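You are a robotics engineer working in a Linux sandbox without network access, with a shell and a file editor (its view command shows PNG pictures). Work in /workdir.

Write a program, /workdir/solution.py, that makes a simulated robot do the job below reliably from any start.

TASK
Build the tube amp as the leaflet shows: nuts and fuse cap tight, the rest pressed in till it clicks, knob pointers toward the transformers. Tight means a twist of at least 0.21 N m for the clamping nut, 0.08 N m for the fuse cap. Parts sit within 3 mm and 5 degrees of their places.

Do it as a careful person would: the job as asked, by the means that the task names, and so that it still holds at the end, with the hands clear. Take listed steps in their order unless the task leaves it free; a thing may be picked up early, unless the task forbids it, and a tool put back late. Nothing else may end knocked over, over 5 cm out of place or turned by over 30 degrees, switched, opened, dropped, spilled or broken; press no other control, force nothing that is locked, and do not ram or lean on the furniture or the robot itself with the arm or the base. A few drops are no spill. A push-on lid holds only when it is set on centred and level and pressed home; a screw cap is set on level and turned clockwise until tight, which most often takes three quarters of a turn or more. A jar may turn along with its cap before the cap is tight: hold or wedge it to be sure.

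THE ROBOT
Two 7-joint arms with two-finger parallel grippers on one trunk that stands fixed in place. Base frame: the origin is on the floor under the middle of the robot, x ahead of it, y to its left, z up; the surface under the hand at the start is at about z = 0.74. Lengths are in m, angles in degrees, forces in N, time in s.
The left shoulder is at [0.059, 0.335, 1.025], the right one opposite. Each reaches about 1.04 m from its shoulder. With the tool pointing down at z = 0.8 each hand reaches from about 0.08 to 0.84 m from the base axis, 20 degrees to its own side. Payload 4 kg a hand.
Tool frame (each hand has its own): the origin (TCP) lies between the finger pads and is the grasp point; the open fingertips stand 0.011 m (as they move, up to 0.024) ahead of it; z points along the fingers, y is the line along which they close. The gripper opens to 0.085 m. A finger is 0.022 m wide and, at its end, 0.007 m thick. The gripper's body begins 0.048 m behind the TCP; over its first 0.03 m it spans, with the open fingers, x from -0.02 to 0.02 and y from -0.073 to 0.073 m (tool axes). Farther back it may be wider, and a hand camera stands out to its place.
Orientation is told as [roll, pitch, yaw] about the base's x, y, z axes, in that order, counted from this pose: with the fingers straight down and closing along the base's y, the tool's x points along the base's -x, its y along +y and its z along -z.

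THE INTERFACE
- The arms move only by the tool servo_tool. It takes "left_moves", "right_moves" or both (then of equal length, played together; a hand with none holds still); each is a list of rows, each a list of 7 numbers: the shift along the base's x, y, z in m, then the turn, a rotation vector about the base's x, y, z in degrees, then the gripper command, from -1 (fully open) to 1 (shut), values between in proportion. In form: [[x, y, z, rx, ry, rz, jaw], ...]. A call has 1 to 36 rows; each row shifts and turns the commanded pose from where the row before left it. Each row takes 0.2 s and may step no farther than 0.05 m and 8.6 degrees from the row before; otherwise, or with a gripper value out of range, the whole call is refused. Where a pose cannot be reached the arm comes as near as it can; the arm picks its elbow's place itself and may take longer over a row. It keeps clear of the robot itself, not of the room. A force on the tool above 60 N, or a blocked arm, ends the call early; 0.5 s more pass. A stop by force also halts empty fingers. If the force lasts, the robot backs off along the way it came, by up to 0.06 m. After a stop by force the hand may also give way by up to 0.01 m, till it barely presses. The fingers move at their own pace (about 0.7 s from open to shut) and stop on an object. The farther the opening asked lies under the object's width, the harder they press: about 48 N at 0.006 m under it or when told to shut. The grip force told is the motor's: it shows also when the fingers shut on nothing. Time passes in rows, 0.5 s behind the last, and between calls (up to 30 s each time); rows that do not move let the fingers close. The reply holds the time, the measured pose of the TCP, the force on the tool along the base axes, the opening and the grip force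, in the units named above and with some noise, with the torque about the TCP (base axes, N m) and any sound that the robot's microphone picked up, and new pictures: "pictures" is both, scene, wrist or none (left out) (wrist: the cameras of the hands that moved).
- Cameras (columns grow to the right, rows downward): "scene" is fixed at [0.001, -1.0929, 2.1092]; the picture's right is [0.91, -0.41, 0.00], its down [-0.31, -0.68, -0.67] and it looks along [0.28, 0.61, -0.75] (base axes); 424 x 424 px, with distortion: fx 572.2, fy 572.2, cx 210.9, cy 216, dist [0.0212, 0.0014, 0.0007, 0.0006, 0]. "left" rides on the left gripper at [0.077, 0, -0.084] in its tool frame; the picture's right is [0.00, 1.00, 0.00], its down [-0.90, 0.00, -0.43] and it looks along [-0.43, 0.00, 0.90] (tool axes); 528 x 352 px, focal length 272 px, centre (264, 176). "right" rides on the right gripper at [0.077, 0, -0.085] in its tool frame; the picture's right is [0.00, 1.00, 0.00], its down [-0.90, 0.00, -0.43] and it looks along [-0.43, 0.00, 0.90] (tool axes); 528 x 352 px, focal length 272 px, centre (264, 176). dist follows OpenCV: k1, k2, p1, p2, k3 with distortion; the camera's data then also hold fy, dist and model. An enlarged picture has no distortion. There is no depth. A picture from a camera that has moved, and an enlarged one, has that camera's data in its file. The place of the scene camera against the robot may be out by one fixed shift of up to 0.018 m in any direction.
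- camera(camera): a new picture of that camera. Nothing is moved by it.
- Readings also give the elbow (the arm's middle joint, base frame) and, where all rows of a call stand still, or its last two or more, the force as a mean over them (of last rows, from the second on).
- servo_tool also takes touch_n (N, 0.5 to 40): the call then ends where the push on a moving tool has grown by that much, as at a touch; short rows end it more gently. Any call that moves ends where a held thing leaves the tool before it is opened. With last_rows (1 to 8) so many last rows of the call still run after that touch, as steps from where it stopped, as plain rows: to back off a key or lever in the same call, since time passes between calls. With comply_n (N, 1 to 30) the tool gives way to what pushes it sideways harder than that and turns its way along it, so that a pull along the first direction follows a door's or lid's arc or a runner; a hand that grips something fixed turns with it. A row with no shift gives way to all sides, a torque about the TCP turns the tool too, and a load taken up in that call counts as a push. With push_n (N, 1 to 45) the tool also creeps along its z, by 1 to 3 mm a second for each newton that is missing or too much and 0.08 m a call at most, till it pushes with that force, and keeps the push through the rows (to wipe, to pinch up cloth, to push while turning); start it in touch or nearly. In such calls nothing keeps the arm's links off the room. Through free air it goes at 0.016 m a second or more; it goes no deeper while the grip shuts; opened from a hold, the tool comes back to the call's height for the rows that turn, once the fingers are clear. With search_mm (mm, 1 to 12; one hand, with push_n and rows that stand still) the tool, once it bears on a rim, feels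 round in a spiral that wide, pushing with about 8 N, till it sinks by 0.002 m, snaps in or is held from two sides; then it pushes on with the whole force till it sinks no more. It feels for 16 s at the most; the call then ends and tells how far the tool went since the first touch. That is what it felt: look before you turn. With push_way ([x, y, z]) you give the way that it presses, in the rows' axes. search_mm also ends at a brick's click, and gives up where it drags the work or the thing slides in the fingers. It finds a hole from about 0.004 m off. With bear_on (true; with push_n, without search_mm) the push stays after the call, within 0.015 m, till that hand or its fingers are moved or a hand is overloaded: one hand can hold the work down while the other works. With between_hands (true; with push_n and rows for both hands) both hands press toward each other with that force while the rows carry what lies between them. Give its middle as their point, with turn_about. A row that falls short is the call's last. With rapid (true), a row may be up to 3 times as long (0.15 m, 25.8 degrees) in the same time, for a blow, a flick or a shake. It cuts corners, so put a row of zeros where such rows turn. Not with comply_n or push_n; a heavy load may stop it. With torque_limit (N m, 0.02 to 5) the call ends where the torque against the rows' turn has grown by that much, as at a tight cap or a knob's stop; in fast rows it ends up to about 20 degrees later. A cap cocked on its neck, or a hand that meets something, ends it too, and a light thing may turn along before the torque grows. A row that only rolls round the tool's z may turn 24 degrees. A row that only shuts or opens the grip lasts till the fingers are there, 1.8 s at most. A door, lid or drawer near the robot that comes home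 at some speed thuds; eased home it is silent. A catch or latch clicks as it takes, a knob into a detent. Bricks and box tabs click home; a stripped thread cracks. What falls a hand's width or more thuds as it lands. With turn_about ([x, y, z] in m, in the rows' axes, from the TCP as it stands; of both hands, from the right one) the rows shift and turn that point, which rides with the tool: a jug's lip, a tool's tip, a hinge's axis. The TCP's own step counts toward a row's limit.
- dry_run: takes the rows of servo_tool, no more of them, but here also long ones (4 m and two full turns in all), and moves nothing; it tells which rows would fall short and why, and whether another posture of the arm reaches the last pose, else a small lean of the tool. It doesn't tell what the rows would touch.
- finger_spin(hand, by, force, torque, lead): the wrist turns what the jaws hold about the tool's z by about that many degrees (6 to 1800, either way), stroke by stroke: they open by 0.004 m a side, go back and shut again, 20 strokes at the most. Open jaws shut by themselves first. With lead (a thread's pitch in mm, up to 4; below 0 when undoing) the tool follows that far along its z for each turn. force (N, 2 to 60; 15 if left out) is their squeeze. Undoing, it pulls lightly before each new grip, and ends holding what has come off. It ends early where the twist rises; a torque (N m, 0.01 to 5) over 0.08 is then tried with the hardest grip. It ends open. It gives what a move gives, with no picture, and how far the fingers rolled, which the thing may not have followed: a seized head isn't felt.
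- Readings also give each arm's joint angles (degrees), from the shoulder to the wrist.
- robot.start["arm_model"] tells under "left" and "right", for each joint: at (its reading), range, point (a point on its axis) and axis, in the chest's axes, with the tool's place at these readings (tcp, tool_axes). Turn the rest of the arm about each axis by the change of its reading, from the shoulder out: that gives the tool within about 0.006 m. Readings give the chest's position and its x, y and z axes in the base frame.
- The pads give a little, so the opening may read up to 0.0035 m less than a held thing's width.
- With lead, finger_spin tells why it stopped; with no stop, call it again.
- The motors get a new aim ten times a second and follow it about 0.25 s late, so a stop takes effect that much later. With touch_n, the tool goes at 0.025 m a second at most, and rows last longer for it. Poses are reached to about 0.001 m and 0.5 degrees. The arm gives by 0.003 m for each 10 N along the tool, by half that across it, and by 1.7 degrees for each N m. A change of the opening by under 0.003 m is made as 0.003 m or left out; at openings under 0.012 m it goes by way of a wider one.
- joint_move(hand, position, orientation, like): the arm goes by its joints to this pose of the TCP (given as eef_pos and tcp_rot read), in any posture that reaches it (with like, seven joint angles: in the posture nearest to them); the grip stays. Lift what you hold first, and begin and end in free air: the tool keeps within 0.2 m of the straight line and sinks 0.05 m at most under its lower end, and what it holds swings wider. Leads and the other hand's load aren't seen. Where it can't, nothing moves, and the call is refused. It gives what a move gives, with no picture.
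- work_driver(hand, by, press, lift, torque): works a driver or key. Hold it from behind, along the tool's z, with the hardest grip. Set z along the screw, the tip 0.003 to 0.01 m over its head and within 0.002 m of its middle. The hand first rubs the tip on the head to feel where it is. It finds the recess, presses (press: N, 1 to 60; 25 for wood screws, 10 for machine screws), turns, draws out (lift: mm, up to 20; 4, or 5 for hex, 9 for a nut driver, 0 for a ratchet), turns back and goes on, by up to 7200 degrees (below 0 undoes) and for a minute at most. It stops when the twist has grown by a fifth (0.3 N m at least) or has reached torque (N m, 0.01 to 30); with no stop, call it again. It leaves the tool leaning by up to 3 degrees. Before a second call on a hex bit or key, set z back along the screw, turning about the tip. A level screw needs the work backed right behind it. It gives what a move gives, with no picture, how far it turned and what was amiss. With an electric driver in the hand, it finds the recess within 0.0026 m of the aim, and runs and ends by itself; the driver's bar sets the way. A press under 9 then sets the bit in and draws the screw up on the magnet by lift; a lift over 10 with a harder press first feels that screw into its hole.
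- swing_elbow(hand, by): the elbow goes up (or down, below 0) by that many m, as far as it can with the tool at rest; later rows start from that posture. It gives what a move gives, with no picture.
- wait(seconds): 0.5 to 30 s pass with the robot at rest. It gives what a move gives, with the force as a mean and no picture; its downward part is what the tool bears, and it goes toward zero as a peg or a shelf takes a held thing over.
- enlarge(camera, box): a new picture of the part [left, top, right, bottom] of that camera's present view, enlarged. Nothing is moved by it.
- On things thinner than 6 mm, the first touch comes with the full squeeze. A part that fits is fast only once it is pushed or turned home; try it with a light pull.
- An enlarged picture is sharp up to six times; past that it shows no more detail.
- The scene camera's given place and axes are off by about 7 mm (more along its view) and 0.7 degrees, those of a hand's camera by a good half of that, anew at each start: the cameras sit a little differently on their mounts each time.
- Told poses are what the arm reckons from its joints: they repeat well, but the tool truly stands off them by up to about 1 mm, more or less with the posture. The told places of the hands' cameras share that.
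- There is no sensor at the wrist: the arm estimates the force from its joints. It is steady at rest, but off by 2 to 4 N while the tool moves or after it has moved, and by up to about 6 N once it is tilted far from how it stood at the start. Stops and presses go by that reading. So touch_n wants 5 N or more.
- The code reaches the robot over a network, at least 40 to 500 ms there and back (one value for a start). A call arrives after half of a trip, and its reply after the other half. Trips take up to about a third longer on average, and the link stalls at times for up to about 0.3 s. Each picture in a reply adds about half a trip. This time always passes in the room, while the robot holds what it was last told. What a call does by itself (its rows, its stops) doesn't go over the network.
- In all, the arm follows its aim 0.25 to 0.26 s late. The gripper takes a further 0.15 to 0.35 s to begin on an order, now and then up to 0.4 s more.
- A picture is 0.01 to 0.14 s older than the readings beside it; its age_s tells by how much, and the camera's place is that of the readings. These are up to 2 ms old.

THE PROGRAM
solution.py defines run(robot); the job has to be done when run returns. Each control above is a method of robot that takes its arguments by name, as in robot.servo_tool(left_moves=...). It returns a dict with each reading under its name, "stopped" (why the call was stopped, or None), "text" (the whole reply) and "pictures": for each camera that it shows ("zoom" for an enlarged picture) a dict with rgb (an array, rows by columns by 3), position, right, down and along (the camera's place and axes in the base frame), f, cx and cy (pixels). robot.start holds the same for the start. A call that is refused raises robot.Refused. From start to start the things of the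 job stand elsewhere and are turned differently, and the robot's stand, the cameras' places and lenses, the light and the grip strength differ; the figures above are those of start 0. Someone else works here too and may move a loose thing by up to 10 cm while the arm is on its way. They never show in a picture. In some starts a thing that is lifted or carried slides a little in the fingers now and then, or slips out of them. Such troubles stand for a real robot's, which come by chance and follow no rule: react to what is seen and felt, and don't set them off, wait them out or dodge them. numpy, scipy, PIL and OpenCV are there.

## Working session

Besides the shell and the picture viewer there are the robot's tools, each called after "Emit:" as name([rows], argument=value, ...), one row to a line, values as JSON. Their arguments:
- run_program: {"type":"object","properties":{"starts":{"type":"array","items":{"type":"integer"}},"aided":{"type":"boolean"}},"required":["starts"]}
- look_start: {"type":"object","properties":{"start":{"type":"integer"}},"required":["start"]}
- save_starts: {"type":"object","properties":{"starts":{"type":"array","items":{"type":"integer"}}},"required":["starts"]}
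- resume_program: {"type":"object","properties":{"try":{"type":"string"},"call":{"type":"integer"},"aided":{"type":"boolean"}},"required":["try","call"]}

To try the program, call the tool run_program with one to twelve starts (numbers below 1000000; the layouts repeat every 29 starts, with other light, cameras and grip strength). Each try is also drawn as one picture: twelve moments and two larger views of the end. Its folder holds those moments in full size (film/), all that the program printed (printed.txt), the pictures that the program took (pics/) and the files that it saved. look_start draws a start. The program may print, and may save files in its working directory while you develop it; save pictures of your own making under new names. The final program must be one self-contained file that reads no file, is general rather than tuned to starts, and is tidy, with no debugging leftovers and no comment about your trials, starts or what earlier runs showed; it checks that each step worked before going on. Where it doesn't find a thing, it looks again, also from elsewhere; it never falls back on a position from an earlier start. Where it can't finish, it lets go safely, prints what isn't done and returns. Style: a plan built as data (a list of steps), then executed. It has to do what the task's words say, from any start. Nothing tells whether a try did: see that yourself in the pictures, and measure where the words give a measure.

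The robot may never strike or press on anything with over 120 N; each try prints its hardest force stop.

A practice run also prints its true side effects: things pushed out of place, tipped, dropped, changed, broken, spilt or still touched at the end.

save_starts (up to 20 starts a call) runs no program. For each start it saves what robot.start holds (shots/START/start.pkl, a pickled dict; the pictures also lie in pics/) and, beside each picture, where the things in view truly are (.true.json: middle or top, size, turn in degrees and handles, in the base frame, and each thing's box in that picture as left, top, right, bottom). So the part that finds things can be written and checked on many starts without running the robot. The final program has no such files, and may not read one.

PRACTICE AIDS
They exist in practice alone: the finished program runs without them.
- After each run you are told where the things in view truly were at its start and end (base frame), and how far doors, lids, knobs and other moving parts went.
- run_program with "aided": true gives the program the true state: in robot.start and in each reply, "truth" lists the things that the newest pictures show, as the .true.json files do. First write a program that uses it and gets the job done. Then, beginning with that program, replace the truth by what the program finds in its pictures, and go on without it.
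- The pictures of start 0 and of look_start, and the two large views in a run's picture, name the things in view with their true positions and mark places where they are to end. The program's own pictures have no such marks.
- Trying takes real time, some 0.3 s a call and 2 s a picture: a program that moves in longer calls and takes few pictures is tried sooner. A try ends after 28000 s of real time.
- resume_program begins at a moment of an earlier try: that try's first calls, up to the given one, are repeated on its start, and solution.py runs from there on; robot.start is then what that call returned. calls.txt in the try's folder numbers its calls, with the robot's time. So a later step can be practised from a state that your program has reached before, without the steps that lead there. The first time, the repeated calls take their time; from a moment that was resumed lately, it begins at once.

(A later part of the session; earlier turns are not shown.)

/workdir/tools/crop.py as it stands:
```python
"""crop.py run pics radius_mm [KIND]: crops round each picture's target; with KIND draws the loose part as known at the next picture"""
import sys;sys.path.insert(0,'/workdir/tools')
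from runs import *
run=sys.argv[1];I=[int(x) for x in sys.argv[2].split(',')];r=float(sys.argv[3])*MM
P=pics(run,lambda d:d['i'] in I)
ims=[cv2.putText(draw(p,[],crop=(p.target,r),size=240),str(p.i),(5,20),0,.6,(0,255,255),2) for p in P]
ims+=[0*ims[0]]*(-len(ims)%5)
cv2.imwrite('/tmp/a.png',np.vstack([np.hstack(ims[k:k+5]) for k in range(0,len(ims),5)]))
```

Emit:
run_program(starts=[4,68,51,57,53,41,47,36,64,58])

```text
start 4: the program ran to its end; ended at 380 s after 238 calls; force stops 0; side effects: none; picture: runs/020_start4/film.png
truly, at the start (base frame, m): ring transformer middle [0.374, 0.397, 0.765], turned 84.0 degrees; ring transformer middle [0.259, 0.244, 0.762], turned 89.0 degrees; cartridge fuse middle [0.475, 0.253, 0.768], turned -93.0 degrees; clamping nut middle [0.297, 0.368, 0.76], turned -14.0 degrees; can capacitor middle [0.286, -0.106, 0.766], turned -86.0 degrees; power tube middle [0.556, 0.373, 0.795], turned -93.0 degrees; small tube middle [0.387, 0.332, 0.762], turned 20.0 degrees; tube shield middle [0.43, -0.152, 0.766], turned -5.0 degrees; pointer knob middle [0.575, -0.277, 0.756], turned -56.0 degrees; clamping nut middle [0.265, 0.078, 0.76], turned 172.0 degrees; can capacitor middle [0.302, -0.063, 0.766], turned -111.0 degrees; power tube middle [0.55, 0.249, 0.795], turned -93.0 degrees; small tube middle [0.629, 0.389, 0.75], turned 8.0 degrees; tube shield middle [0.293, -0.165, 0.766], turned -118.0 degrees; pointer knob middle [0.5, -0.132, 0.762], turned -22.0 degrees; rectifier tube middle [0.515, 0.308, 0.77], turned 36.0 degrees
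truly, at the end (base frame, m): ring transformer middle [0.374, 0.397, 0.765], turned 84.0 degrees; ring transformer middle [0.259, 0.244, 0.762], turned 89.0 degrees; cartridge fuse middle [0.51, 0.051, 0.816], turned 71.0 degrees; clamping nut middle [0.297, 0.368, 0.76], turned -14.0 degrees; can capacitor middle [0.286, -0.106, 0.766], turned -86.0 degrees; power tube middle [0.556, 0.373, 0.795], turned -93.0 degrees; small tube middle [0.387, 0.332, 0.762], turned 20.0 degrees; tube shield middle [0.43, -0.152, 0.766], turned -5.0 degrees; pointer knob middle [0.575, -0.278, 0.756], turned -56.0 degrees; clamping nut middle [0.265, 0.078, 0.76], turned 172.0 degrees; can capacitor middle [0.302, -0.063, 0.766], turned -111.0 degrees; power tube middle [0.55, 0.249, 0.795], turned -93.0 degrees; small tube middle [0.629, 0.389, 0.75], turned 8.0 degrees; tube shield middle [0.293, -0.165, 0.766], turned -118.0 degrees; pointer knob middle [0.5, -0.132, 0.762], turned -22.0 degrees; rectifier tube middle [0.516, 0.308, 0.77], turned 21.0 degrees

start 68: the program ran to its end; ended at 1917 s after 689 calls; force stops 1, the hardest at 74 N; side effects: none; picture: runs/020_start68/film.png
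truly, at the start (base frame, m): ring transformer middle [0.452, 0.251, 0.765], turned 110.0 degrees; ring transformer middle [0.321, -0.034, 0.761], turned 40.0 degrees; cartridge fuse middle [0.522, 0.163, 0.768], turned -85.0 degrees; clamping nut middle [0.337, 0.252, 0.76], turned 29.0 degrees; can capacitor middle [0.642, -0.354, 0.776], turned -85.0 degrees; power tube middle [0.747, 0.262, 0.754], turned 6.0 degrees; small tube middle [0.511, 0.286, 0.784], turned -85.0 degrees; tube shield middle [0.456, -0.34, 0.766], turned 36.0 degrees; pointer knob middle [0.38, -0.221, 0.762], turned 22.0 degrees; clamping nut middle [0.298, 0.139, 0.754], turned 88.0 degrees; can capacitor middle [0.389, -0.407, 0.766], turned -26.0 degrees; power tube middle [0.686, -0.013, 0.755], turned 4.0 degrees; small tube middle [0.645, 0.323, 0.75], turned -17.0 degrees; tube shield middle [0.379, -0.126, 0.766], turned -95.0 degrees; pointer knob middle [0.334, -0.333, 0.754], turned 93.0 degrees; rectifier tube middle [0.591, 0.231, 0.802], turned -85.0 degrees
truly, at the end (base frame, m): ring transformer middle [0.584, -0.138, 0.813], turned 72.0 degrees; ring transformer middle [0.564, 0.072, 0.813], turned 83.0 degrees; cartridge fuse middle [0.584, -0.032, 0.816], turned -86.0 degrees; clamping nut middle [0.583, -0.138, 0.834], turned -67.0 degrees; can capacitor middle [0.576, 0.012, 0.824], turned -64.0 degrees; power tube middle [0.747, 0.262, 0.754], turned 6.0 degrees; small tube middle [0.511, 0.286, 0.784], turned -85.0 degrees; tube shield middle [0.456, -0.34, 0.766], turned 36.0 degrees; pointer knob middle [0.38, -0.221, 0.762], turned 22.0 degrees; clamping nut middle [0.565, 0.071, 0.834], turned -67.0 degrees; can capacitor middle [0.584, -0.078, 0.824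], turned -74.0 degrees; power tube middle [0.686, -0.013, 0.755], turned 4.0 degrees; small tube middle [0.645, 0.323, 0.75], turned -17.0 degrees; tube shield middle [0.379, -0.126, 0.766], turned -95.0 degrees; pointer knob middle [0.334, -0.296, 0.754], turned -87.0 degrees; rectifier tube middle [0.591, 0.231, 0.802], turned -85.0 degrees
FAILED 10 pointer knob

start 51: the program ran to its end; ended at 2258 s after 1044 calls; force stops 0; side effects: none; picture: runs/020_start51/film.png
truly, at the start (base frame, m): ring transformer middle [0.438, 0.241, 0.765], turned -19.0 degrees; ring transformer middle [0.35, 0.024, 0.765], turned -134.0 degrees; clamping nut middle [0.336, 0.27, 0.76], turned 86.0 degrees; can capacitor middle [0.472, -0.329, 0.766], turned 36.0 degrees; power tube middle [0.614, 0.26, 0.795], turned -96.0 degrees; small tube middle [0.54, 0.268, 0.784], turned -96.0 degrees; tube shield middle [0.306, -0.354, 0.766], turned -8.0 degrees; pointer knob middle [0.321, -0.42, 0.754], turned -30.0 degrees; clamping nut middle [0.34, 0.126, 0.76], turned -147.0 degrees; can capacitor middle [0.412, -0.391, 0.766], turned -120.0 degrees; power tube middle [0.564, 0.177, 0.767], turned -150.0 degrees; small tube middle [0.341, 0.386, 0.75], turned 115.0 degrees; tube shield middle [0.568, -0.292, 0.766], turned -2.0 degrees; pointer knob middle [0.295, -0.212, 0.762], turned -53.0 degrees; rectifier tube middle [0.773, 0.232, 0.757], turned 24.0 degrees; fuse cap middle [0.414, -0.329, 0.765], turned 179.0 degrees
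truly, at the end (base frame, m): ring transformer middle [0.551, 0.046, 0.813], turned 12.0 degrees; ring transformer middle [0.529, -0.163, 0.813], turned -142.0 degrees; cartridge fuse middle [0.55, -0.059, 0.816], turned -106.0 degrees; clamping nut middle [0.529, -0.163, 0.834], turned -5.0 degrees; can capacitor middle [0.541, -0.104, 0.824], turned -171.0 degrees; power tube middle [0.479, -0.118, 0.843], turned -112.0 degrees; small tube middle [0.44, 0.0, 0.828], turned -173.0 degrees; tube shield middle [0.429, -0.094, 0.83], turned 114.0 degrees; pointer knob middle [0.424, -0.158, 0.812], turned -97.0 degrees; clamping nut middle [0.551, 0.046, 0.834], turned 178.0 degrees; can capacitor middle [0.551, -0.014, 0.825], turned 49.0 degrees; power tube middle [0.493, 0.013, 0.843], turned 80.0 degrees; tube shield middle [0.44, 0.0, 0.83], turned 36.0 degrees; pointer knob middle [0.449, 0.064, 0.812], turned -98.0 degrees; rectifier tube middle [0.488, -0.053, 0.849], turned 4.0 degrees; fuse cap middle [0.55, -0.059, 0.824], turned 165.0 degrees

start 57: the program ran to its end; ended at 2672 s after 1130 calls; force stops 0; side effects: none; picture: runs/020_start57/film.png
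truly, at the start (base frame, m): ring transformer middle [0.343, 0.334, 0.765], turned 34.0 degrees; ring transformer middle [0.433, 0.3, 0.765], turned -86.0 degrees; cartridge fuse middle [0.513, 0.288, 0.768], turned -86.0 degrees; clamping nut middle [0.316, 0.422, 0.76], turned -148.0 degrees; can capacitor middle [0.376, -0.279, 0.766], turned -33.0 degrees; power tube middle [0.581, 0.416, 0.795], turned -86.0 degrees; small tube middle [0.392, 0.437, 0.762], turned 127.0 degrees; tube shield middle [0.602, -0.135, 0.766], turned 53.0 degrees; pointer knob middle [0.363, 0.027, 0.762], turned 1.0 degrees; clamping nut middle [0.311, 0.095, 0.755], turned 143.0 degrees; can capacitor middle [0.587, -0.238, 0.766], turned -10.0 degrees; power tube middle [0.511, 0.306, 0.778], turned -94.0 degrees; small tube middle [0.415, 0.375, 0.762], turned 179.0 degrees; tube shield middle [0.389, -0.054, 0.766], turned 9.0 degrees; pointer knob middle [0.53, -0.295, 0.754], turned -154.0 degrees; rectifier tube middle [0.677, 0.354, 0.757], turned 6.0 degrees
truly, at the end (base frame, m): ring transformer middle [0.554, 0.195, 0.813], turned 30.0 degrees; ring transformer middle [0.567, -0.014, 0.813], turned -108.0 degrees; cartridge fuse middle [0.571, 0.091, 0.816], turned -97.0 degrees; clamping nut middle [0.554, 0.196, 0.834], turned 126.0 degrees; can capacitor middle [0.564, 0.136, 0.824], turned 174.0 degrees; power tube middle [0.503, 0.154, 0.843], turned -173.0 degrees; tube shield middle [0.452, 0.131, 0.83], turned -86.0 degrees; pointer knob middle [0.45, 0.196, 0.812], turned -88.0 degrees; clamping nut middle [0.567, -0.014, 0.834], turned -52.0 degrees; can capacitor middle [0.569, 0.047, 0.824], turned -87.0 degrees; power tube middle [0.511, 0.022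, 0.843], turned 41.0 degrees; small tube middle [0.452, 0.131, 0.828], turned 27.0 degrees; tube shield middle [0.458, 0.038, 0.83], turned -27.0 degrees; pointer knob middle [0.464, -0.027, 0.812], turned -84.0 degrees; rectifier tube middle [0.509, 0.088, 0.849], turned -15.0 degrees; fuse cap middle [0.571, 0.092, 0.824], turned 160.0 degrees

start 53: the program ran to its end; ended at 2008 s after 922 calls; force stops 0; side effects: none; picture: runs/020_start53/film.png
truly, at the start (base frame, m): ring transformer middle [0.465, 0.297, 0.765], turned 177.0 degrees; ring transformer middle [0.325, 0.1, 0.765], turned 107.0 degrees; cartridge fuse middle [0.525, 0.169, 0.768], turned -92.0 degrees; clamping nut middle [0.323, 0.229, 0.76], turned 171.0 degrees; can capacitor middle [0.596, -0.343, 0.766], turned -28.0 degrees; power tube middle [0.604, 0.291, 0.795], turned -92.0 degrees; small tube middle [0.53, 0.293, 0.784], turned -92.0 degrees; tube shield middle [0.377, -0.359, 0.766], turned -67.0 degrees; pointer knob middle [0.512, -0.33, 0.762], turned 180.0 degrees; clamping nut middle [0.315, -0.033, 0.76], turned 154.0 degrees; can capacitor middle [0.336, -0.177, 0.766], turned -91.0 degrees; power tube middle [0.6, 0.167, 0.795], turned -92.0 degrees; small tube middle [0.407, 0.238, 0.762], turned -103.0 degrees; tube shield middle [0.357, -0.292, 0.766], turned -61.0 degrees; pointer knob middle [0.449, -0.405, 0.754], turned -24.0 degrees; rectifier tube middle [0.602, 0.229, 0.802], turned -92.0 degrees
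truly, at the end (base frame, m): ring transformer middle [0.557, 0.072, 0.813], turned -161.0 degrees; ring transformer middle [0.551, -0.137, 0.813], turned 80.0 degrees; cartridge fuse middle [0.564, -0.032, 0.816], turned -134.0 degrees; clamping nut middle [0.551, -0.137, 0.834], turned 72.0 degrees; can capacitor middle [0.559, -0.077, 0.824], turned -81.0 degrees; power tube middle [0.498, -0.096, 0.843], turned -165.0 degrees; small tube middle [0.449, 0.018, 0.828], turned -168.0 degrees; tube shield middle [0.449, 0.018, 0.83], turned -36.0 degrees; pointer knob middle [0.447, -0.141, 0.812], turned -92.0 degrees; clamping nut middle [0.557, 0.073, 0.834], turned -157.0 degrees; can capacitor middle [0.561, 0.013, 0.824], turned 30.0 degrees; power tube middle [0.502, 0.036, 0.843], turned -123.0 degrees; tube shield middle [0.447, -0.076, 0.83], turned 14.0 degrees; pointer knob middle [0.453, 0.083, 0.812], turned -92.0 degrees; rectifier tube middle [0.502, -0.03, 0.849], turned -157.0 degrees; fuse cap middle [0.564, -0.032, 0.824], turned 63.0 degrees

start 41: the program ran to its end; ended at 2036 s after 923 calls; force stops 0; side effects: none; picture: runs/020_start41/film.png
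truly, at the start (base frame, m): ring transformer middle [0.442, 0.468, 0.765], turned -34.0 degrees; ring transformer middle [0.399, 0.315, 0.765], turned -31.0 degrees; cartridge fuse middle [0.545, 0.32, 0.768], turned -83.0 degrees; clamping nut middle [0.334, 0.474, 0.754], turned -177.0 degrees; can capacitor middle [0.448, -0.228, 0.766], turned -1.0 degrees; power tube middle [0.693, 0.461, 0.755], turned -3.0 degrees; small tube middle [0.531, 0.443, 0.784], turned -83.0 degrees; tube shield middle [0.61, -0.198, 0.766], turned -169.0 degrees; pointer knob middle [0.723, -0.105, 0.756], turned 133.0 degrees; clamping nut middle [0.336, 0.201, 0.748], turned -87.0 degrees; can capacitor middle [0.383, -0.037, 0.766], turned -44.0 degrees; power tube middle [0.402, 0.202, 0.766], turned -38.0 degrees; small tube middle [0.389, 0.379, 0.762], turned -51.0 degrees; tube shield middle [0.546, -0.229, 0.766], turned -26.0 degrees; pointer knob middle [0.483, -0.101, 0.762], turned -137.0 degrees; rectifier tube middle [0.613, 0.39, 0.802], turned -83.0 degrees
truly, at the end (base frame, m): ring transformer middle [0.591, 0.23, 0.813], turned -24.0 degrees; ring transformer middle [0.617, 0.021, 0.813], turned -84.0 degrees; cartridge fuse middle [0.614, 0.126, 0.816], turned -124.0 degrees; clamping nut middle [0.616, 0.021, 0.834], turned 56.0 degrees; can capacitor middle [0.604, 0.17, 0.824], turned -57.0 degrees; power tube middle [0.558, 0.053, 0.843], turned -140.0 degrees; small tube middle [0.493, 0.16, 0.828], turned -179.0 degrees; tube shield middle [0.504, 0.066, 0.83], turned -53.0 degrees; pointer knob middle [0.513, 0.002, 0.812], turned -83.0 degrees; clamping nut middle [0.591, 0.23, 0.834], turned -31.0 degrees; can capacitor middle [0.615,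 0.081, 0.824], turned -72.0 degrees; power tube middle [0.542, 0.184, 0.843], turned 164.0 degrees; tube shield middle [0.493, 0.16, 0.83], turned 142.0 degrees; pointer knob middle [0.487, 0.224, 0.812], turned -83.0 degrees; rectifier tube middle [0.552, 0.119, 0.849], turned -159.0 degrees; fuse cap middle [0.613, 0.126, 0.824], turned -74.0 degrees

start 47: the program ran to its end; ended at 2042 s after 952 calls; force stops 0; side effects: none; picture: runs/020_start47/film.png
truly, at the start (base frame, m): ring transformer middle [0.52, 0.421, 0.762], turned -147.0 degrees; ring transformer middle [0.523, 0.266, 0.765], turned -95.0 degrees; cartridge fuse middle [0.601, 0.241, 0.768], turned -95.0 degrees; clamping nut middle [0.44, 0.33, 0.76], turned 70.0 degrees; can capacitor middle [0.677, -0.293, 0.762], turned -6.0 degrees; power tube middle [0.57, 0.427, 0.761], turned 155.0 degrees; small tube middle [0.515, 0.342, 0.762], turned 135.0 degrees; tube shield middle [0.427, -0.266, 0.766], turned 71.0 degrees; pointer knob middle [0.437, -0.196, 0.762], turned -53.0 degrees; clamping nut middle [0.379, 0.186, 0.754], turned 45.0 degrees; can capacitor middle [0.615, -0.266, 0.766], turned -141.0 degrees; power tube middle [0.419, 0.067, 0.766], turned -126.0 degrees; small tube middle [0.451, 0.466, 0.75], turned -94.0 degrees; tube shield middle [0.503, -0.196, 0.766], turned 88.0 degrees; pointer knob middle [0.362, -0.114, 0.762], turned 163.0 degrees; rectifier tube middle [0.681, 0.296, 0.802], turned -95.0 degrees
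truly, at the end (base frame, m): ring transformer middle [0.607, -0.066, 0.813], turned 80.0 degrees; ring transformer middle [0.626, 0.143, 0.813], turned -109.0 degrees; cartridge fuse middle [0.626, 0.038, 0.816], turned -124.0 degrees; clamping nut middle [0.606, -0.066, 0.834], turned -33.0 degrees; can capacitor middle [0.626, 0.083, 0.824], turned -137.0 degrees; power tube middle [0.569, 0.11, 0.843], turned -168.0 degrees; tube shield middle [0.506, 0.002, 0.83], turned 86.0 degrees; pointer knob middle [0.502, -0.063, 0.812], turned -95.0 degrees; clamping nut middle [0.626, 0.143, 0.834], turned 123.0 degrees; can capacitor middle [0.618, -0.007, 0.824], turned -92.0 degrees; power tube middle [0.556, -0.022, 0.843], turned 2.0 degrees; small tube middle [0.515, 0.096, 0.828], turned 119.0 degrees; tube shield middle [0.515, 0.096, 0.83], turned 81.0 degrees; pointer knob middle [0.523, 0.16, 0.812], turned -95.0 degrees; rectifier tube middle [0.564, 0.044, 0.849], turned -176.0 degrees; fuse cap middle [0.626, 0.038, 0.824], turned -6.0 degrees

start 36: the program ran to its end; ended at 2123 s after 970 calls; force stops 0; side effects: none; picture: runs/020_start36/film.png
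truly, at the start (base frame, m): ring transformer middle [0.499, 0.311, 0.765], turned 25.0 degrees; ring transformer middle [0.435, 0.217, 0.765], turned -123.0 degrees; cartridge fuse middle [0.566, 0.171, 0.768], turned -96.0 degrees; clamping nut middle [0.357, 0.255, 0.754], turned 32.0 degrees; can capacitor middle [0.507, -0.319, 0.766], turned 11.0 degrees; power tube middle [0.619, 0.337, 0.764], turned 138.0 degrees; small tube middle [0.408, 0.411, 0.75], turned 81.0 degrees; tube shield middle [0.392, -0.079, 0.766], turned -116.0 degrees; pointer knob middle [0.317, -0.287, 0.762], turned -19.0 degrees; clamping nut middle [0.358, 0.081, 0.76], turned -63.0 degrees; can capacitor middle [0.52, -0.206, 0.766], turned -101.0 degrees; power tube middle [0.416, 0.132, 0.767], turned -77.0 degrees; small tube middle [0.573, 0.233, 0.784], turned -96.0 degrees; tube shield middle [0.321, -0.34, 0.766], turned 115.0 degrees; pointer knob middle [0.602, -0.227, 0.762], turned -117.0 degrees; rectifier tube middle [0.604, 0.224, 0.77], turned -165.0 degrees
truly, at the end (base frame, m): ring transformer middle [0.568, -0.135, 0.813], turned -21.0 degrees; ring transformer middle [0.59, 0.073, 0.813], turned -96.0 degrees; cartridge fuse middle [0.589, -0.032, 0.816], turned -142.0 degrees; clamping nut middle [0.591, 0.073, 0.834], turned 50.0 degrees; can capacitor middle [0.581, -0.077, 0.825], turned -108.0 degrees; power tube middle [0.519, -0.091, 0.843], turned -170.0 degrees; small tube middle [0.469, -0.066, 0.828], turned 16.0 degrees; tube shield middle [0.469, -0.066, 0.83], turned -54.0 degrees; pointer knob middle [0.488, 0.091, 0.812], turned -98.0 degrees; clamping nut middle [0.568, -0.136, 0.834], turned -112.0 degrees; can capacitor middle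 [0.59, 0.013, 0.824], turned 154.0 degrees; power tube middle [0.533, 0.04, 0.843], turned 80.0 degrees; small tube middle [0.479, 0.027, 0.828], turned -177.0 degrees; tube shield middle [0.479, 0.027, 0.83], turned -158.0 degrees; pointer knob middle [0.464, -0.131, 0.812], turned -95.0 degrees; rectifier tube middle [0.528, -0.026, 0.849], turned 177.0 degrees

start 64: the program ran to its end; ended at 2318 s after 1014 calls; force stops 0; side effects: none; picture: runs/020_start64/film.png
truly, at the start (base frame, m): ring transformer middle [0.581, 0.307, 0.765], turned -137.0 degrees; ring transformer middle [0.571, 0.159, 0.765], turned -100.0 degrees; cartridge fuse middle [0.646, 0.172, 0.768], turned -88.0 degrees; clamping nut middle [0.427, 0.341, 0.755], turned -135.0 degrees; can capacitor middle [0.666, -0.305, 0.766], turned -7.0 degrees; power tube middle [0.486, 0.272, 0.767], turned -8.0 degrees; small tube middle [0.399, 0.209, 0.75], turned 25.0 degrees; tube shield middle [0.784, -0.156, 0.754], turned 2.0 degrees; pointer knob middle [0.766, -0.314, 0.762], turned 84.0 degrees; clamping nut middle [0.461, 0.094, 0.76], turned -140.0 degrees; can capacitor middle [0.514, -0.391, 0.766], turned 37.0 degrees; power tube middle [0.721, 0.174, 0.795], turned -88.0 degrees; small tube middle [0.644, 0.234, 0.784], turned -88.0 degrees; tube shield middle [0.473, -0.311, 0.766], turned 64.0 degrees; pointer knob middle [0.484, -0.08, 0.762], turned 65.0 degrees; rectifier tube middle [0.863, 0.253, 0.757], turned -168.0 degrees
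truly, at the end (base frame, m): ring transformer middle [0.684, 0.078, 0.813], turned -117.0 degrees; ring transformer middle [0.69, -0.132, 0.813], turned -139.0 degrees; cartridge fuse middle [0.696, -0.027, 0.816], turned -71.0 degrees; clamping nut middle [0.689, -0.132, 0.834], turned 81.0 degrees; can capacitor middle [0.694, -0.071, 0.825], turned -77.0 degrees; power tube middle [0.634, -0.095, 0.843], turned 162.0 degrees; tube shield middle [0.582, -0.077, 0.83], turned 63.0 degrees; pointer knob middle [0.586, -0.142, 0.812], turned -89.0 degrees; clamping nut middle [0.683, 0.078, 0.834], turned -175.0 degrees; can capacitor middle [0.691, 0.018, 0.824], turned 126.0 degrees; power tube middle [0.631, 0.037, 0.843], turned -153.0 degrees; small tube middle [0.579, 0.017, 0.828], turned -153.0 degrees; tube shield middle [0.579, 0.017, 0.83], turned 167.0 degrees; pointer knob middle [0.579, 0.082, 0.812], turned -88.0 degrees; rectifier tube middle [0.634, -0.029, 0.849], turned -128.0 degrees; fuse cap middle [0.696, -0.027, 0.824], turned -76.0 degrees

start 58: the program ran to its end; ended at 2226 s after 934 calls; force stops 0; side effects: none; picture: runs/020_start58/film.png
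truly, at the start (base frame, m): ring transformer middle [0.373, 0.309, 0.762], turned 57.0 degrees; ring transformer middle [0.441, -0.011, 0.765], turned 114.0 degrees; cartridge fuse middle [0.592, 0.162, 0.768], turned -84.0 degrees; clamping nut middle [0.364, 0.215, 0.754], turned 97.0 degrees; can capacitor middle [0.712, -0.205, 0.766], turned 29.0 degrees; power tube middle [0.617, 0.294, 0.767], turned 8.0 degrees; small tube middle [0.522, 0.294, 0.762], turned -52.0 degrees; tube shield middle [0.515, -0.344, 0.766], turned 94.0 degrees; pointer knob middle [0.516, -0.22, 0.762], turned 8.0 degrees; clamping nut middle [0.371, 0.118, 0.754], turned 107.0 degrees; can capacitor middle [0.476, -0.296, 0.766], turned 98.0 degrees; power tube middle [0.412, 0.059, 0.767], turned -48.0 degrees; small tube middle [0.476, 0.244, 0.762], turned -150.0 degrees; tube shield middle [0.729, -0.341, 0.766], turned 135.0 degrees; pointer knob middle [0.585, -0.307, 0.762], turned -84.0 degrees; rectifier tube middle [0.795, 0.214, 0.757], turned 167.0 degrees
truly, at the end (base frame, m): ring transformer middle [0.659, -0.138, 0.813], turned -99.0 degrees; ring transformer middle [0.636, 0.072, 0.813], turned 175.0 degrees; cartridge fuse middle [0.657, -0.032, 0.816], turned -133.0 degrees; clamping nut middle [0.658, -0.137, 0.834], turned 104.0 degrees; can capacitor middle [0.648, 0.013, 0.824], turned -96.0 degrees; power tube middle [0.6, -0.104, 0.843], turned 76.0 degrees; small tube middle [0.547, -0.091, 0.828], turned 118.0 degrees; tube shield middle [0.537, 0.003, 0.83], turned 66.0 degrees; pointer knob middle [0.532, 0.067, 0.812], turned -85.0 degrees; clamping nut middle [0.636, 0.071, 0.834], turned -44.0 degrees; can capacitor middle [0.658, -0.077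, 0.824], turned -126.0 degrees; power tube middle [0.586, 0.027, 0.843], turned 75.0 degrees; small tube middle [0.537, 0.003, 0.828], turned 73.0 degrees; tube shield middle [0.547, -0.091, 0.83], turned -90.0 degrees; pointer knob middle [0.555, -0.155, 0.812], turned -85.0 degrees; rectifier tube middle [0.595, -0.038, 0.849], turned 151.0 degrees
```

```bash
cd /workdir; for d in runs/020_*; do echo "== $d $(tail -1 $d/log.txt)"; grep -E "^The |REFUSED|passed its limit" $d/log.txt | cut -c1-150; grep audit $d/log.txt | awk '{t=$(NF-4); s=$(NF-2); if (t>1.5 || s>1.5 || s<-1.5 || $NF<0.35) print}'; done
```

```text
== runs/020_start36 END call 970 t 2123 cpu 132 real 4784 snaps 13 0
The tube shield: its socket cannot be made out.
The power tube: it slipped out of the fingers.
The power tube: stopped in row 1 (left hand): the held thing left the tool; the commanded pose is now the measured one.
  audit bridging link [ 0.8 -1.2  0.3] tilt 3.8 spin -0.6 sup 0.50
  audit pointer knob [-0.5  0.1  0.1] tilt 0.0 spin -2.9 sup 0.74
== runs/020_start4 END call 238 t 380 cpu 29 real 740 snaps 0 0
The fuse: test drop.
The fuse: stopped in row 3 (left hand): the held thing left the tool; the commanded pose is now the measured one.
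== runs/020_start41 END call 923 t 2036 cpu 130 real 4597 snaps 13 0
== runs/020_start47 END call 952 t 2042 cpu 151 real 4641 snaps 13 0
== runs/020_start51 END call 1044 t 2258 cpu 125 real 4930 snaps 13 0
The can capacitor: the can capacitor is no longer where it was.
#672 joint_move REFUSED it found no way there; nothing moved {'hand': 'right', 'position': array([ 0.42, -0.17,  0.89]), 'orientation': array([  0.  ,
The pointer knob: it does not stand in its place.
  audit bridging link [0.1 0.4 0.5] tilt 2.5 spin -0.3 sup 0.49
== runs/020_start53 END call 922 t 2008 cpu 133 real 4817 snaps 13 0
The pointer knob: the fingers did not close on it.
  audit bridging link [-0.5  0.1  0. ] tilt 3.9 spin -1.0 sup 0.58
== runs/020_start57 END call 1130 t 2672 cpu 155 real 5620 snaps 13 0
The fuse: the fingers did not close on it.
The bridging link: the tube shield is no longer where it was.
#718 joint_move REFUSED it found no way there; nothing moved {'hand': 'right', 'position': array([ 0.5 , -0.23,  0.85]), 'orientation': array([  0., -
  audit bridging link [ 0.  -0.3  0.7] tilt 2.9 spin -0.3 sup 0.59
  audit pointer knob [-0.   0.7  0.6] tilt 0.0 spin 1.9 sup 0.71
== runs/020_start58 END call 934 t 2226 cpu 105 real 4884 snaps 13 0
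#297 joint_move REFUSED it found no way there; nothing moved {'hand': 'left', 'position': array([ 0.44, -0.  ,  0.84]), 'orientation': array([   0.  ,
#532 joint_move REFUSED it found no way there; nothing moved {'hand': 'right', 'position': array([ 0.46, -0.15,  0.85]), 'orientation': array([   0., 
#677 joint_move REFUSED it found no way there; nothing moved {'hand': 'left', 'position': array([0.54, 0.02, 0.9 ]), 'orientation': array([ -0.  , -60
== runs/020_start64 END call 1014 t 2318 cpu 156 real 5147 snaps 13 0
  audit can capacitor [-0.5 -1.2  0.2] tilt 3.0 spin -0.0 sup 0.65
  audit pointer knob [-0.9 -1.3  0.1] tilt 0.0 spin -2.2 sup 0.70
== runs/020_start68 END call 689 t 1917 cpu 370 real 4302 snaps 4 0
The bridging link: the fingers did not close on it.
The pointer knob: the fingers met something on their way.
The pointer knob: the fingers met something on their way.
The pointer knob: the fingers met something on their way.
The pointer knob: the fingers met something on their way.
#686 t1907 servo l n22 [  -2.3   38.  -130.8] j0.08  -> [ 333.3 -261.5  793.4] w40.0 F [1. 3. 0.]  ['stopped in row 14 (left hand): the force on the t
The pointer knob: stopped in row 14 (left hand): the force on the tool passed its limit at 74 N (the readings are from after the stop); the commanded 
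```

```bash
cd /workdir && awk '/=== step 10 /,0' runs/020_start68/log.txt | grep -vE "^#|home|chassis" | cut -c1-200 | head -50
```

```text
=== step 10 pointer knob call 538 t 1335 cpu 55 pic141 real 3158
  inspect pic142 pointer knob [-214.6 -278.2  -47. ] tilt 90 az 178 sup 0.83 sure 9.0 n2
  move pointer knob right lean 90 cost 21.2 stage open 39 goal [-145.   80.  -35.] up 0 cpu 62
The pointer knob: the fingers met something on their way.
  inspect pic145 pointer knob [-214.4 -278.2  -46.5] tilt 90 az 178 sup 0.78 sure 9.1 n2
  move pointer knob right lean 90 cost 23.3 stage open 39 goal [-145.   80.  -35.] up 0 cpu 96
The pointer knob: the fingers met something on their way.
  inspect pic148 pointer knob [-214.4 -278.4  -46.6] tilt 90 az 178 sup 0.78 sure 9.1 n2
  move pointer knob right lean roll cost 23.3 stage open 0 goal [-214. -263.  -47.] up 0 cpu 133
  inspect pic151 pointer knob [-213.7 -263.4  -46.2] tilt 90 az 178 sup 0.77 sure 10.1 n2
  move pointer knob right lean 90 cost 22.8 stage open 39 goal [ -10. -310.  -34.] up 0 cpu 180
The pointer knob: the fingers met something on their way.
  inspect pic154 pointer knob [-213.9 -262.9  -46.5] tilt 89 az 178 sup 0.77 sure 8.0 n2
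  move pointer knob right lean roll cost 23.1 stage open 0 goal [-214. -278.  -46.] up 0 cpu 213
  inspect pic157 pointer knob [-214.3 -278.3  -46.9] tilt 90 az 178 sup 0.72 sure 8.9 n2
  move pointer knob right lean roll cost 23.3 stage open 0 goal [-214. -263.  -47.] up 0 cpu 247
  inspect pic160 pointer knob [-213.7 -263.2  -46.7] tilt 90 az 178 sup 0.77 sure 9.5 n2
  move pointer knob right lean roll cost 23.1 stage open 0 goal [-213. -255.  -47.] up -0 cpu 287
  inspect pic163 pointer knob [-213.4 -255.3  -46.3] tilt 90 az 178 sup 0.77 sure 9.3 n2
  move pointer knob right lean roll cost 23.1 stage open 0 goal [-213. -240.  -46.] up -0 cpu 335
  inspect pic166 pointer knob [-211.7 -234.9  -46.2] tilt 90 az 178 sup 0.76 sure 8.7 n2
  move pointer knob left lean 90 cost 19.3 stage open 39 goal [-145.   80.  -35.] up 0 cpu 352
The pointer knob: the fingers met something on their way.
  inspect pic169 pointer knob [-211.9 -234.6  -46.8] tilt 90 az 178 sup 0.76 sure 9.5 n2
  move pointer knob left lean 90 cost 19.0 stage open 39 goal [-145.   80.  -34.] up 0 cpu 369
The pointer knob: stopped in row 14 (left hand): the force on the tool passed its limit at 74 N (the readings are from after the stop); the commanded pose is now the measured one.
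Traceback (most recent call last):
  File "/workdir/dev.py", line 115, in run
    try: b.do(sol.PLAN[i])
         ~~~~^^^^^^^^^^^^^
  File "/workdir/dev.py", line 36, in g
    r=f(self,*a,**k)
  File "/workdir/sol.py", line 2220, in do
    raise Trouble(f"the {step.kind.name} could not be mounted")
sol.Trouble: the pointer knob could not be mounted

FAILED 10 pointer knob
END call 689 t 1917 cpu 370 real 4302 snaps 4 0
```

```bash
cd /workdir && awk '/=== step 10 /,0' runs/020_start68/log.txt | grep -B6 -E "^The pointer" | cut -c1-210 | head -50; cd tools; OMP_NUM_THREADS=1 python3 crop.py 020_start68 141,142,143,146,152,165,166,167,169,170 50
```

```text
  move pointer knob right lean 90 cost 21.2 stage open 39 goal [-145.   80.  -35.] up 0 cpu 62
#545 t1362 joint r   -> [ 334.8 -333.2  846.5] w38.7 F [ 0. -0.  1.] q [  25   18   32  135  -18   32 -156]  
#546 t1363 servo r n1 [0. 0. 0.] j0.08  -> [ 334.8 -333.2  846.7] w38.7 F [ 0. -0.  0.]  
#548 t1366 servo r n8 [ -1.4  30.6 -49.4] j0.08  -> [ 333.5 -302.4  797.8] w38.7 F [0. 0. 1.]  
#549 t1368 servo r n6 [  1.2 -23.  -32.7] j0.08 {'touch_n': 10} -> [ 334.7 -319.7  772.5] w38.7 F [-0. -1.  1.]  ['stopped in row 3 (right hand): the force on the tool changed by as much as was asked']
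#550 t1370 servo r n8 [-2.7 40.2 57.4] j0.08  -> [ 332.  -280.3  830.7] w38.7 F [ 0. -0.  0.]  
The pointer knob: the fingers met something on their way.
--
  move pointer knob right lean 90 cost 23.3 stage open 39 goal [-145.   80.  -35.] up 0 cpu 96
#557 t1418 joint r   -> [ 335.8 -333.3  846.8] w38.7 F [-1. -1.  1.] q [  23   18   30  134  -16   32 -158]  
#558 t1419 servo r n1 [0. 0. 0.] j0.08  -> [ 335.9 -333.3  846.8] w38.7 F [-1. -1.  1.]  
#560 t1422 servo r n10 [ -2.8  42.  -60.8] j0.08  -> [ 332.6 -291.4  786.1] w38.7 F [-1. -0.  0.]  
#561 t1424 servo r n5 [  1.4 -31.5 -24.6] j0.08 {'touch_n': 10} -> [ 333.4 -310.5  773. ] w38.7 F [-1. -1.  3.]  ['stopped in row 2 (right hand): the force on the tool changed by as much as was asked']
#562 t1426 servo r n7 [-1.9 50.9 37.8] j0.08  -> [ 331.7 -258.4  809.9] w38.7 F [-1.  1.  0.]  
The pointer knob: the fingers met something on their way.
--
  move pointer knob right lean 90 cost 22.8 stage open 39 goal [ -10. -310.  -34.] up 0 cpu 180
#584 t1536 joint r   -> [ 334.2 -317.9  847.4] w0.0 F [ 0. -1.  1.] q [-23  19 -31 133  19  32 160]  
#585 t1538 servo r n1 [0. 0. 0.] j0.08  -> [ 334.2 -317.9  847.3] w38.7 F [-0. -1.  1.]  
#587 t1540 servo r n9 [  1.9 -37.8 -56. ] j0.08  -> [ 336.8 -356.2  791.2] w38.7 F [ 0. -1.  1.]  
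#588 t1542 servo r n6 [ -1.5  28.4 -28.1] j0.08 {'touch_n': 10} -> [ 336.2 -338.4  773.6] w38.7 F [-1. -2.  2.]  ['stopped in row 3 (right hand): the force on the tool changed by as much as was asked']
#589 t1544 servo r n7 [  1.7 -46.1  45.8] j0.08  -> [ 336.6 -383.8  819.5] w38.7 F [ 0. -0.  1.]  
The pointer knob: the fingers met something on their way.
--
#658 t1814 joint l   -> [ 605.8  -36.4 1252.9] w38.1 F [2. 6. 1.] q [32 24 -5 50  6 69 69]  
#659 t1816 joint l   -> [ 334.3 -289.7  847.6] w38.1 F [2. 3. 1.] q [ 62  62 -13  41  11  78 107]  
#660 t1817 servo l n1 [0. 0. 0.] j0.08  -> [ 334.4 -289.6  847.4] w38.1 F [2. 3. 1.]  
#662 t1821 servo l n14 [ -3.1  53.  -87.4] j0.08  -> [ 330.9 -237.6  791.5] w37.5 F [ 3.  4. 46.]  
#663 t1822 servo l n5 [  2.  -39.7  -4.6] j0.08 {'touch_n': 10} -> [ 330.9 -239.2  791.2] w38.1 F [1. 4. 1.]  ['stopped in row 1 (left hand): the force on the tool changed by as much as was asked']
#664 t1824 servo l n5 [ -2.   42.2 -26.7] j0.08  -> [ 329.7 -215.1  797.7] w37.5 F [  4. -27.  49.]  
The pointer knob: the fingers met something on their way.
--
#680 t1895 joint r   -> [ 549.5 -254.7 1163.6] w0.0 F [ 1. -2.  1.] q [  2   5 -13  87  11  60  17]  
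#681 t1897 joint r   -> [ 472.  -330.2 1574.1] w0.0 F [0. 0. 1.] q [  1 -15   1  60   0  60  17]  
#682 t1900 joint l   -> [ 608.2  -33.6 1252.8] w40.0 F [ 1.  2. -2.] q [ 31  24  -6  50   6  69 117]  
#683 t1902 joint l   -> [ 333.6 -289.3  847.2] w40.0 F [ 2. -2. -0.] q [ 63  62 -12  41  11  78 107]  
#684 t1903 servo l n1 [0. 0. 0.] j0.08  -> [ 333.9 -289.1  847.3] w40.0 F [ 2. -2. -0.]  
#686 t1907 servo l n22 [  -2.3   38.  -130.8] j0.08  -> [ 333.3 -261.5  793.4] w40.0 F [1. 3. 0.]  ['stopped in row 14 (left hand): the force on the tool passed its limit at 74 N (the readings are from after th
The pointer knob: stopped in row 14 (left hand): the force on the tool passed its limit at 74 N (the readings are from after the stop); the commanded pose is now the measured one.
```

View /tmp/a.png

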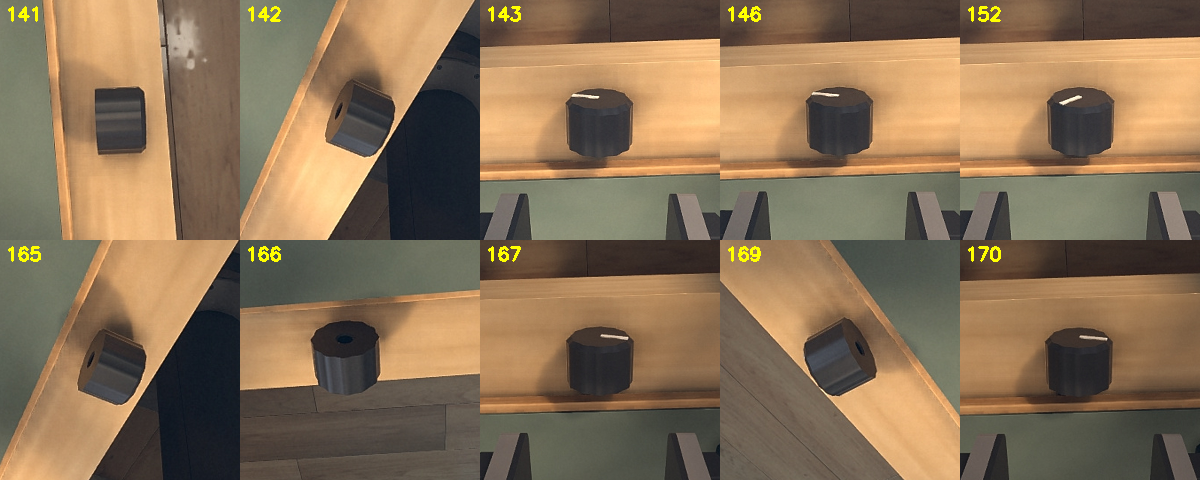

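```bash
cd /workdir && grep -B8 -A12 "socket cannot" runs/020_start36/log.txt | grep -vE "^#" | cut -c1-170; echo; awk '/=== step 10 /,/=== step 12 /' runs/020_start51/log.txt | grep -vE "^#|home|chassis" | cut -c1-170;  echo; awk '/=== step 10 /,/=== step 12 /' runs/020_start36/log.txt | grep -vE "^#|home|chassis" | cut -c1-170; echo; awk '/=== step 0 /,/=== step 1 /' runs/020_start57/log.txt | grep -vE "^#|home|chassis" | cut -c1-170; awk '/=== step 9 /,/=== step 10 /' runs/020_start57/log.txt | grep -vE "^#|home|chassis" | cut -c1-170; grep -h "^  chassis" runs/020_*/log.txt | awk '{print $2}' | sort -n | head -8 | xargs
```

```text
  load pic176 True [0.25, 0.57, 0.56, 0.3] 40 [-1.6  0.   2.1] [-0.  -0.9 -0. ]
The tube shield: its socket cannot be made out.
  load pic178 True [0.21, 0.23, 0.33, 0.31] 40 [0. 0. 0.] [-0.  0. -0.]

=== step 10 pointer knob call 600 t 1462 cpu 63 pic148 real 3392
  inspect pic149 pointer knob [-177.1 -178.7  -38.4] tilt 0 az -67 sup 0.71 sure 10.3 n2
  move pointer knob left lean 0 cost 3.6 seat open 39 goal [-54. 112.  12.] up 1 cpu 64
  load pic151 True [0.53, 0.52, 0.33, 0.21] 40 [ 0.  0. -0.] [-0.   0.  -2.1]
  seen pic154 [-0.1  0.5  1.5] tilt 0.0 spin -2.0 sup 0.62
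  top pointer knob [448.5  64.1 847.1]
  seen pic156 [0.2 0.2 0. ] tilt 0.0 spin -2.5 sup 0.63
=== step 11 pointer knob call 654 t 1548 cpu 66 pic157 real 3596
  inspect pic158 pointer knob [-129.7 -382.7  -46.7] tilt 90 az -114 sup 0.65 sure 5.2 n2
  move pointer knob right lean 60 cost 11.2 seat open 39 goal [ -54. -112.   12.] up 1 cpu 67
  load pic160 True [0.72, 0.67, 0.65, 0.06] 40 [-0. -0.  0.] [0. 0. 0.]
  seen pic163 [-0.2 -0.1  1. ] tilt 0.0 spin -12.0 sup 0.68
  seen pic164 [-0.1 -0.2  1. ] tilt 0.0 spin -13.3 sup 0.70
  seen pic165 [-0.1 -0.3  1.1] tilt 0.0 spin -13.7 sup 0.69
The pointer knob: it does not stand in its place.
  inspect pic167 pointer knob [ -54.4 -112.    13.2] tilt 0 az -44 sup 0.70 sure 6.2 n2
  move pointer knob right lean 0 cost 1.4 seat open 39 goal [ -54. -112.   12.] up 1 cpu 70
  load pic169 True [0.58, 0.56, 0.34, 0.22] 40 [-0.  0.  0.] [-0.  -0.  -0.2]
  seen pic172 [-0.3 -0.2  1.4] tilt 0.0 spin 0.9 sup 0.66
  top pointer knob [ 425.3 -158.9  847.2]
  seen pic174 [-0.4  0.4  0.2] tilt 0.0 spin -0.5 sup 0.67
=== step 12 small tube call 746 t 1688 cpu 71 pic175 real 3926

=== step 10 pointer knob call 527 t 1294 cpu 58 pic141 real 3154
  inspect pic142 pointer knob [-183.5 -283.3  -38.6] tilt 0 az -58 sup 0.76 sure 10.8 n2
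  move pointer knob left lean 0 cost 4.1 seat open 39 goal [-54. 112.  12.] up 1 cpu 60
  load pic144 True [0.6, 0.41, 0.36, 0.2] 40 [-0.  0. -0.] [ 0.   0.  -1.3]
  seen pic147 [0.2 0.5 1.2] tilt 0.0 spin -2.3 sup 0.67
  top pointer knob [487.1  91.9 848.8]
  seen pic149 [0.  0.2 0.4] tilt 0.0 spin -2.6 sup 0.68
=== step 11 pointer knob call 577 t 1375 cpu 61 pic150 real 3345
  inspect pic151 pointer knob [  93.4 -192.5  -38.9] tilt 0 az 24 sup 0.71 sure 9.5 n2
  move pointer knob right lean 0 cost 1.3 seat open 39 goal [ -54. -112.   12.] up 1 cpu 63
  load pic153 True [0.63, 0.62, 0.36, 0.25] 40 [-0. -0. -0.] [ 0.   0.  -0.2]
  seen pic156 [-0.3  0.2  1.9] tilt 0.0 spin -1.1 sup 0.72
  top pointer knob [ 464.5 -131.6  846.9]
  seen pic158 [-0.2  0.   0.6] tilt 0.0 spin -0.3 sup 0.72
=== step 12 small tube call 626 t 1449 cpu 64 pic159 real 3544

=== step 0 fuse call 290 t 520 cpu 16 pic125 real 822
  inspect pic126 fuse [  9.7 200.5 -42.9] tilt 10 az 174 sup 0.66 sure 2.6 n2
  move power tube left lean 110 cost 17.4 stage open 41 goal [ -85. -235.  -33.] up 0 cpu 26
The fuse: the fingers did not close on it.
  inspect pic129 fuse [ 14.9 200.  -32.8] tilt 5 az -81 sup 0.63 sure 5.4 n2
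  move power tube left lean 110 cost 10.9 stage open 41 goal [ -85. -235.  -33.] up 0 cpu 41
  load pic131 True [0.29, 0.34, 0.45, 0.42] 40 [-0. -0.  0.] [ 0. -0. -0.]
  inspect pic133 fuse [ 15.  200.6 -32.7] tilt 0 az -69 sup 0.65 sure 9.4 n2
  move fuse left lean 0 cost 2.2 seat open 18 goal [60. -0. 16.] up 1 cpu 43
  load pic135 True [0.39, 0.43, 0.5, 0.54] 40 [-0.  0.  0.] [-0. -0. -0.]
  seen pic138 [ 0.3  0.4 -1.3] tilt 0.0 spin 0.0 sup 0.71
=== step 1 ring transformer call 360 t 670 cpu 44 pic139 real 1184
=== step 9 bridging link call 664 t 1672 cpu 73 pic197 real 3744
  inspect pic198 bridging link [ 139.7 -296.9  -49.7] tilt 108 az 11 sup 0.51 sure 7.0 n2
  move bridging link right lean 135 cost 24.7 stage open 42 goal [  65. -310.  -42.] up 0 cpu 79
  load pic200 True [0.29, 0.27, 0.34, 0.42] 40 [0. 0. 0.] [-0. -0. -0.]
  inspect pic202 bridging link [ 100.  -253.5  -32.8] tilt 178 az -100 sup 0.58 sure 3.5 n2
  move tube shield right lean 90 cost 35.0 stage open 40 goal [ -40. -310.  -34.] up 0 cpu 93
The bridging link: the tube shield is no longer where it was.
  inspect pic206 bridging link [ 100.3 -253.4  -33.3] tilt 179 az 86 sup 0.55 sure 5.0 n3
  move bridging link right lean 135 cost 29.6 stage open 24 goal [ -25. -310.  -34.] up 0 cpu 103
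  load pic208 True [0.34, 0.27, 0.4, 0.44] 40 [-0. -0. -0.] [0. 0. 0.]
  inspect pic210 bridging link [ -24.4 -309.9  -33.7] tilt 90 az 58 sup 0.47 sure 5.6 n2
  move bridging link left lean 40 cost 14.1 seat open 24 goal [  -6. -116.   14.] up 1 cpu 110
  load pic212 True [0.3, 0.3, 0.24, 0.35] 40 [ 0. -0.  0.] [-0.  0. -0.]
=== step 10 pointer knob call 759 t 1899 cpu 111 pic214 real 4182
0.48 0.50 0.51 0.51 0.52 0.52 0.54 0.54
```

```bash
cd /workdir && for s in 41 47 53 57 58 64; do echo $s $(awk '/=== step 10 /,/=== step 12 /' runs/020_start$s/log.txt | grep -E "seen" | awk '{print $(NF-2)}') '|' $(grep "audit pointer" runs/020_start$s/log.txt | awk '{print $(NF-2)}'); done; awk '/test drop/,0' runs/020_start4/log.txt | grep -A9 -E "move fuse" | cut -c1-190 | grep -v "^--"| head -42;  awk '/=== step 16 /,/=== step 18 /' runs/020_start36/log.txt | grep -B3 -E "^The|move" | grep -vE "joint|wait|^--" | cut -c1-170
```

```text
41 0.6 0.3 -0.1 0.3 | -0.4 -0.8
47 1.2 0.4 1.7 0.8 | 1.4 -0.4
53 1.3 -0.3 0.8 1.0 | -0.2 -0.1
57 -1.1 -1.5 1.2 2.3 | -0.3 1.9
58 0.1 -0.7 -0.7 -0.3 | -0.4 -1.3
64 0.1 0.5 -0.3 -0.1 | 0.1 -2.2
  move fuse left lean 90 cost 28.7 stage open 18 goal [-70. 200. -45.] up 0 cpu 26
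#187 t297 joint l   -> [440.9 273.8 858. ] w0.0 F [-1.  1.  0.] q [  9  25   1 114   0  41 -41]  
#188 t298 servo l n1 [0. 0. 0.] j0.58  -> [440.9 273.7 858. ] w18.0 F [-1.  1.  0.]  
#190 t300 servo l n5 [ -0.8  -0.6 -40. ] j0.58  -> [440.2 273.5 818.3] w18.0 F [-1.  1.  0.]  
#191 t303 servo l n6 [  0.6   0.4 -40. ] j0.58 {'touch_n': 10} -> [440.8 273.5 778.3] w18.0 F [-2.  1.  2.]  
#192 t304 servo l n3 [ 0.4  0.3 -3. ] j0.58 {'touch_n': 7} -> [441.  273.6 776.5] w18.0 F [-2. -0.  5.]  
#193 t305 servo l n3 [0. 0. 1.] j0.58  -> [441.  273.6 776.5] w18.0 F [-2.  1.  2.]  
#194 t306 servo l n1 [0. 0. 0.] j1.00  -> [441.  273.5 776.6] w6.4 F [-2. -0.  1.]  
#195 t308 wait l  {'seconds': 0.5} -> [441.  273.5 776.6] w6.4 F [-2. -0.  1.]  
#196 t309 servo l n4 [-0.4 -0.3 22. ] j1.00  -> [441.1 274.2 798.4] w6.4 F [-1.  0.  1.]  
  move fuse left lean 45 cost 17.0 seat open 18 goal [60.  0. 16.] up 1 cpu 28
#212 t340 joint l   -> [457.5 297.  837.7] w14.8 F [ 1.  1. -1.] q [-21  58 -26  75   0  88 147]  
#213 t341 servo l n1 [0. 0. 0.] j0.58  -> [457.6 297.  836.5] w18.0 F [ 1.  1. -2.]  
#215 t342 servo l n4 [-23.5 -14.3 -28.9] j0.58  -> [434.2 283.2 808.1] w18.0 F [-0.  2. -2.]  
#216 t345 servo l n5 [-23.4 -13.7 -29.4] j0.58 {'touch_n': 10} -> [410.7 269.  779.5] w18.0 F [-1.  2. -1.]  
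#217 t346 servo l n3 [ 0.2 -0.  -3. ] j0.58 {'touch_n': 7} -> [411.1 268.8 777.1] w18.0 F [1. 0. 3.]  
#218 t348 servo l n3 [0. 0. 1.] j0.58  -> [411.2 268.8 777.1] w18.0 F [ 0.  0. -1.]  
#219 t349 servo l n1 [0. 0. 0.] j1.00  -> [411.2 268.7 777.2] w6.0 F [ 0.  0. -1.]  
#220 t350 wait l  {'seconds': 0.5} -> [411.2 268.7 777.2] w6.0 F [ 0.  0. -1.]  
#221 t352 servo l n4 [-0.2  0.  22. ] j1.00  -> [411.1 268.6 799.1] w6.0 F [ 1.  1. -2.]  
  inspect pic194 power tube [-131.2  144.3  -32.5] tilt 91 az 17 sup 0.54 sure 8.8 n2
  move power tube left lean 45 cost 7.9 seat open 41 goal [-4. 66. 43.] up 1 cpu 102
  inspect pic199 power tube [ 48.6 372.1 -36.8] tilt 106 az 77 sup 0.51 sure 8.3 n2
  move power tube left lean 90 cost 16.5 stage open 41 goal [-85. 230. -33.] up 0 cpu 119
  inspect pic203 power tube [-85.  230.8 -31.8] tilt 90 az 36 sup 0.55 sure 10.2 n2
  move power tube left lean 45 cost 7.5 seat open 41 goal [ -4. -66.  43.] up 1 cpu 123
#888 t1970 servo l n1 [0. 0. 0.] j1.00  -> [473.2 215.3 784.2] w27.9 F [-1.  1.  1.]  
#890 t1973 servo l n3 [ 0.  0. 20.] j1.00  -> [474.1 214.5 805.9] w0.0 F [-1.  2.  0.]  ['stopped in row 3 (left hand): the held thing left the tool; the commanded pose i
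The power tube: it slipped out of the fingers.
#891 t1974 servo l n7 [ 0.  0. 70.] j1.00  -> [474.4 214.3 814.1] w0.0 F [-2.  2. -0.]  ['stopped in row 1 (left hand): the held thing left the tool; the commanded pose i
The power tube: stopped in row 1 (left hand): the held thing left the tool; the commanded pose is now the measured one.
  inspect pic206 power tube [-85.1 229.2 -31.8] tilt 90 az 37 sup 0.58 sure 10.2 n2
  move power tube left lean 45 cost 7.6 seat open 41 goal [ -4. -66.  43.] up 1 cpu 125
```

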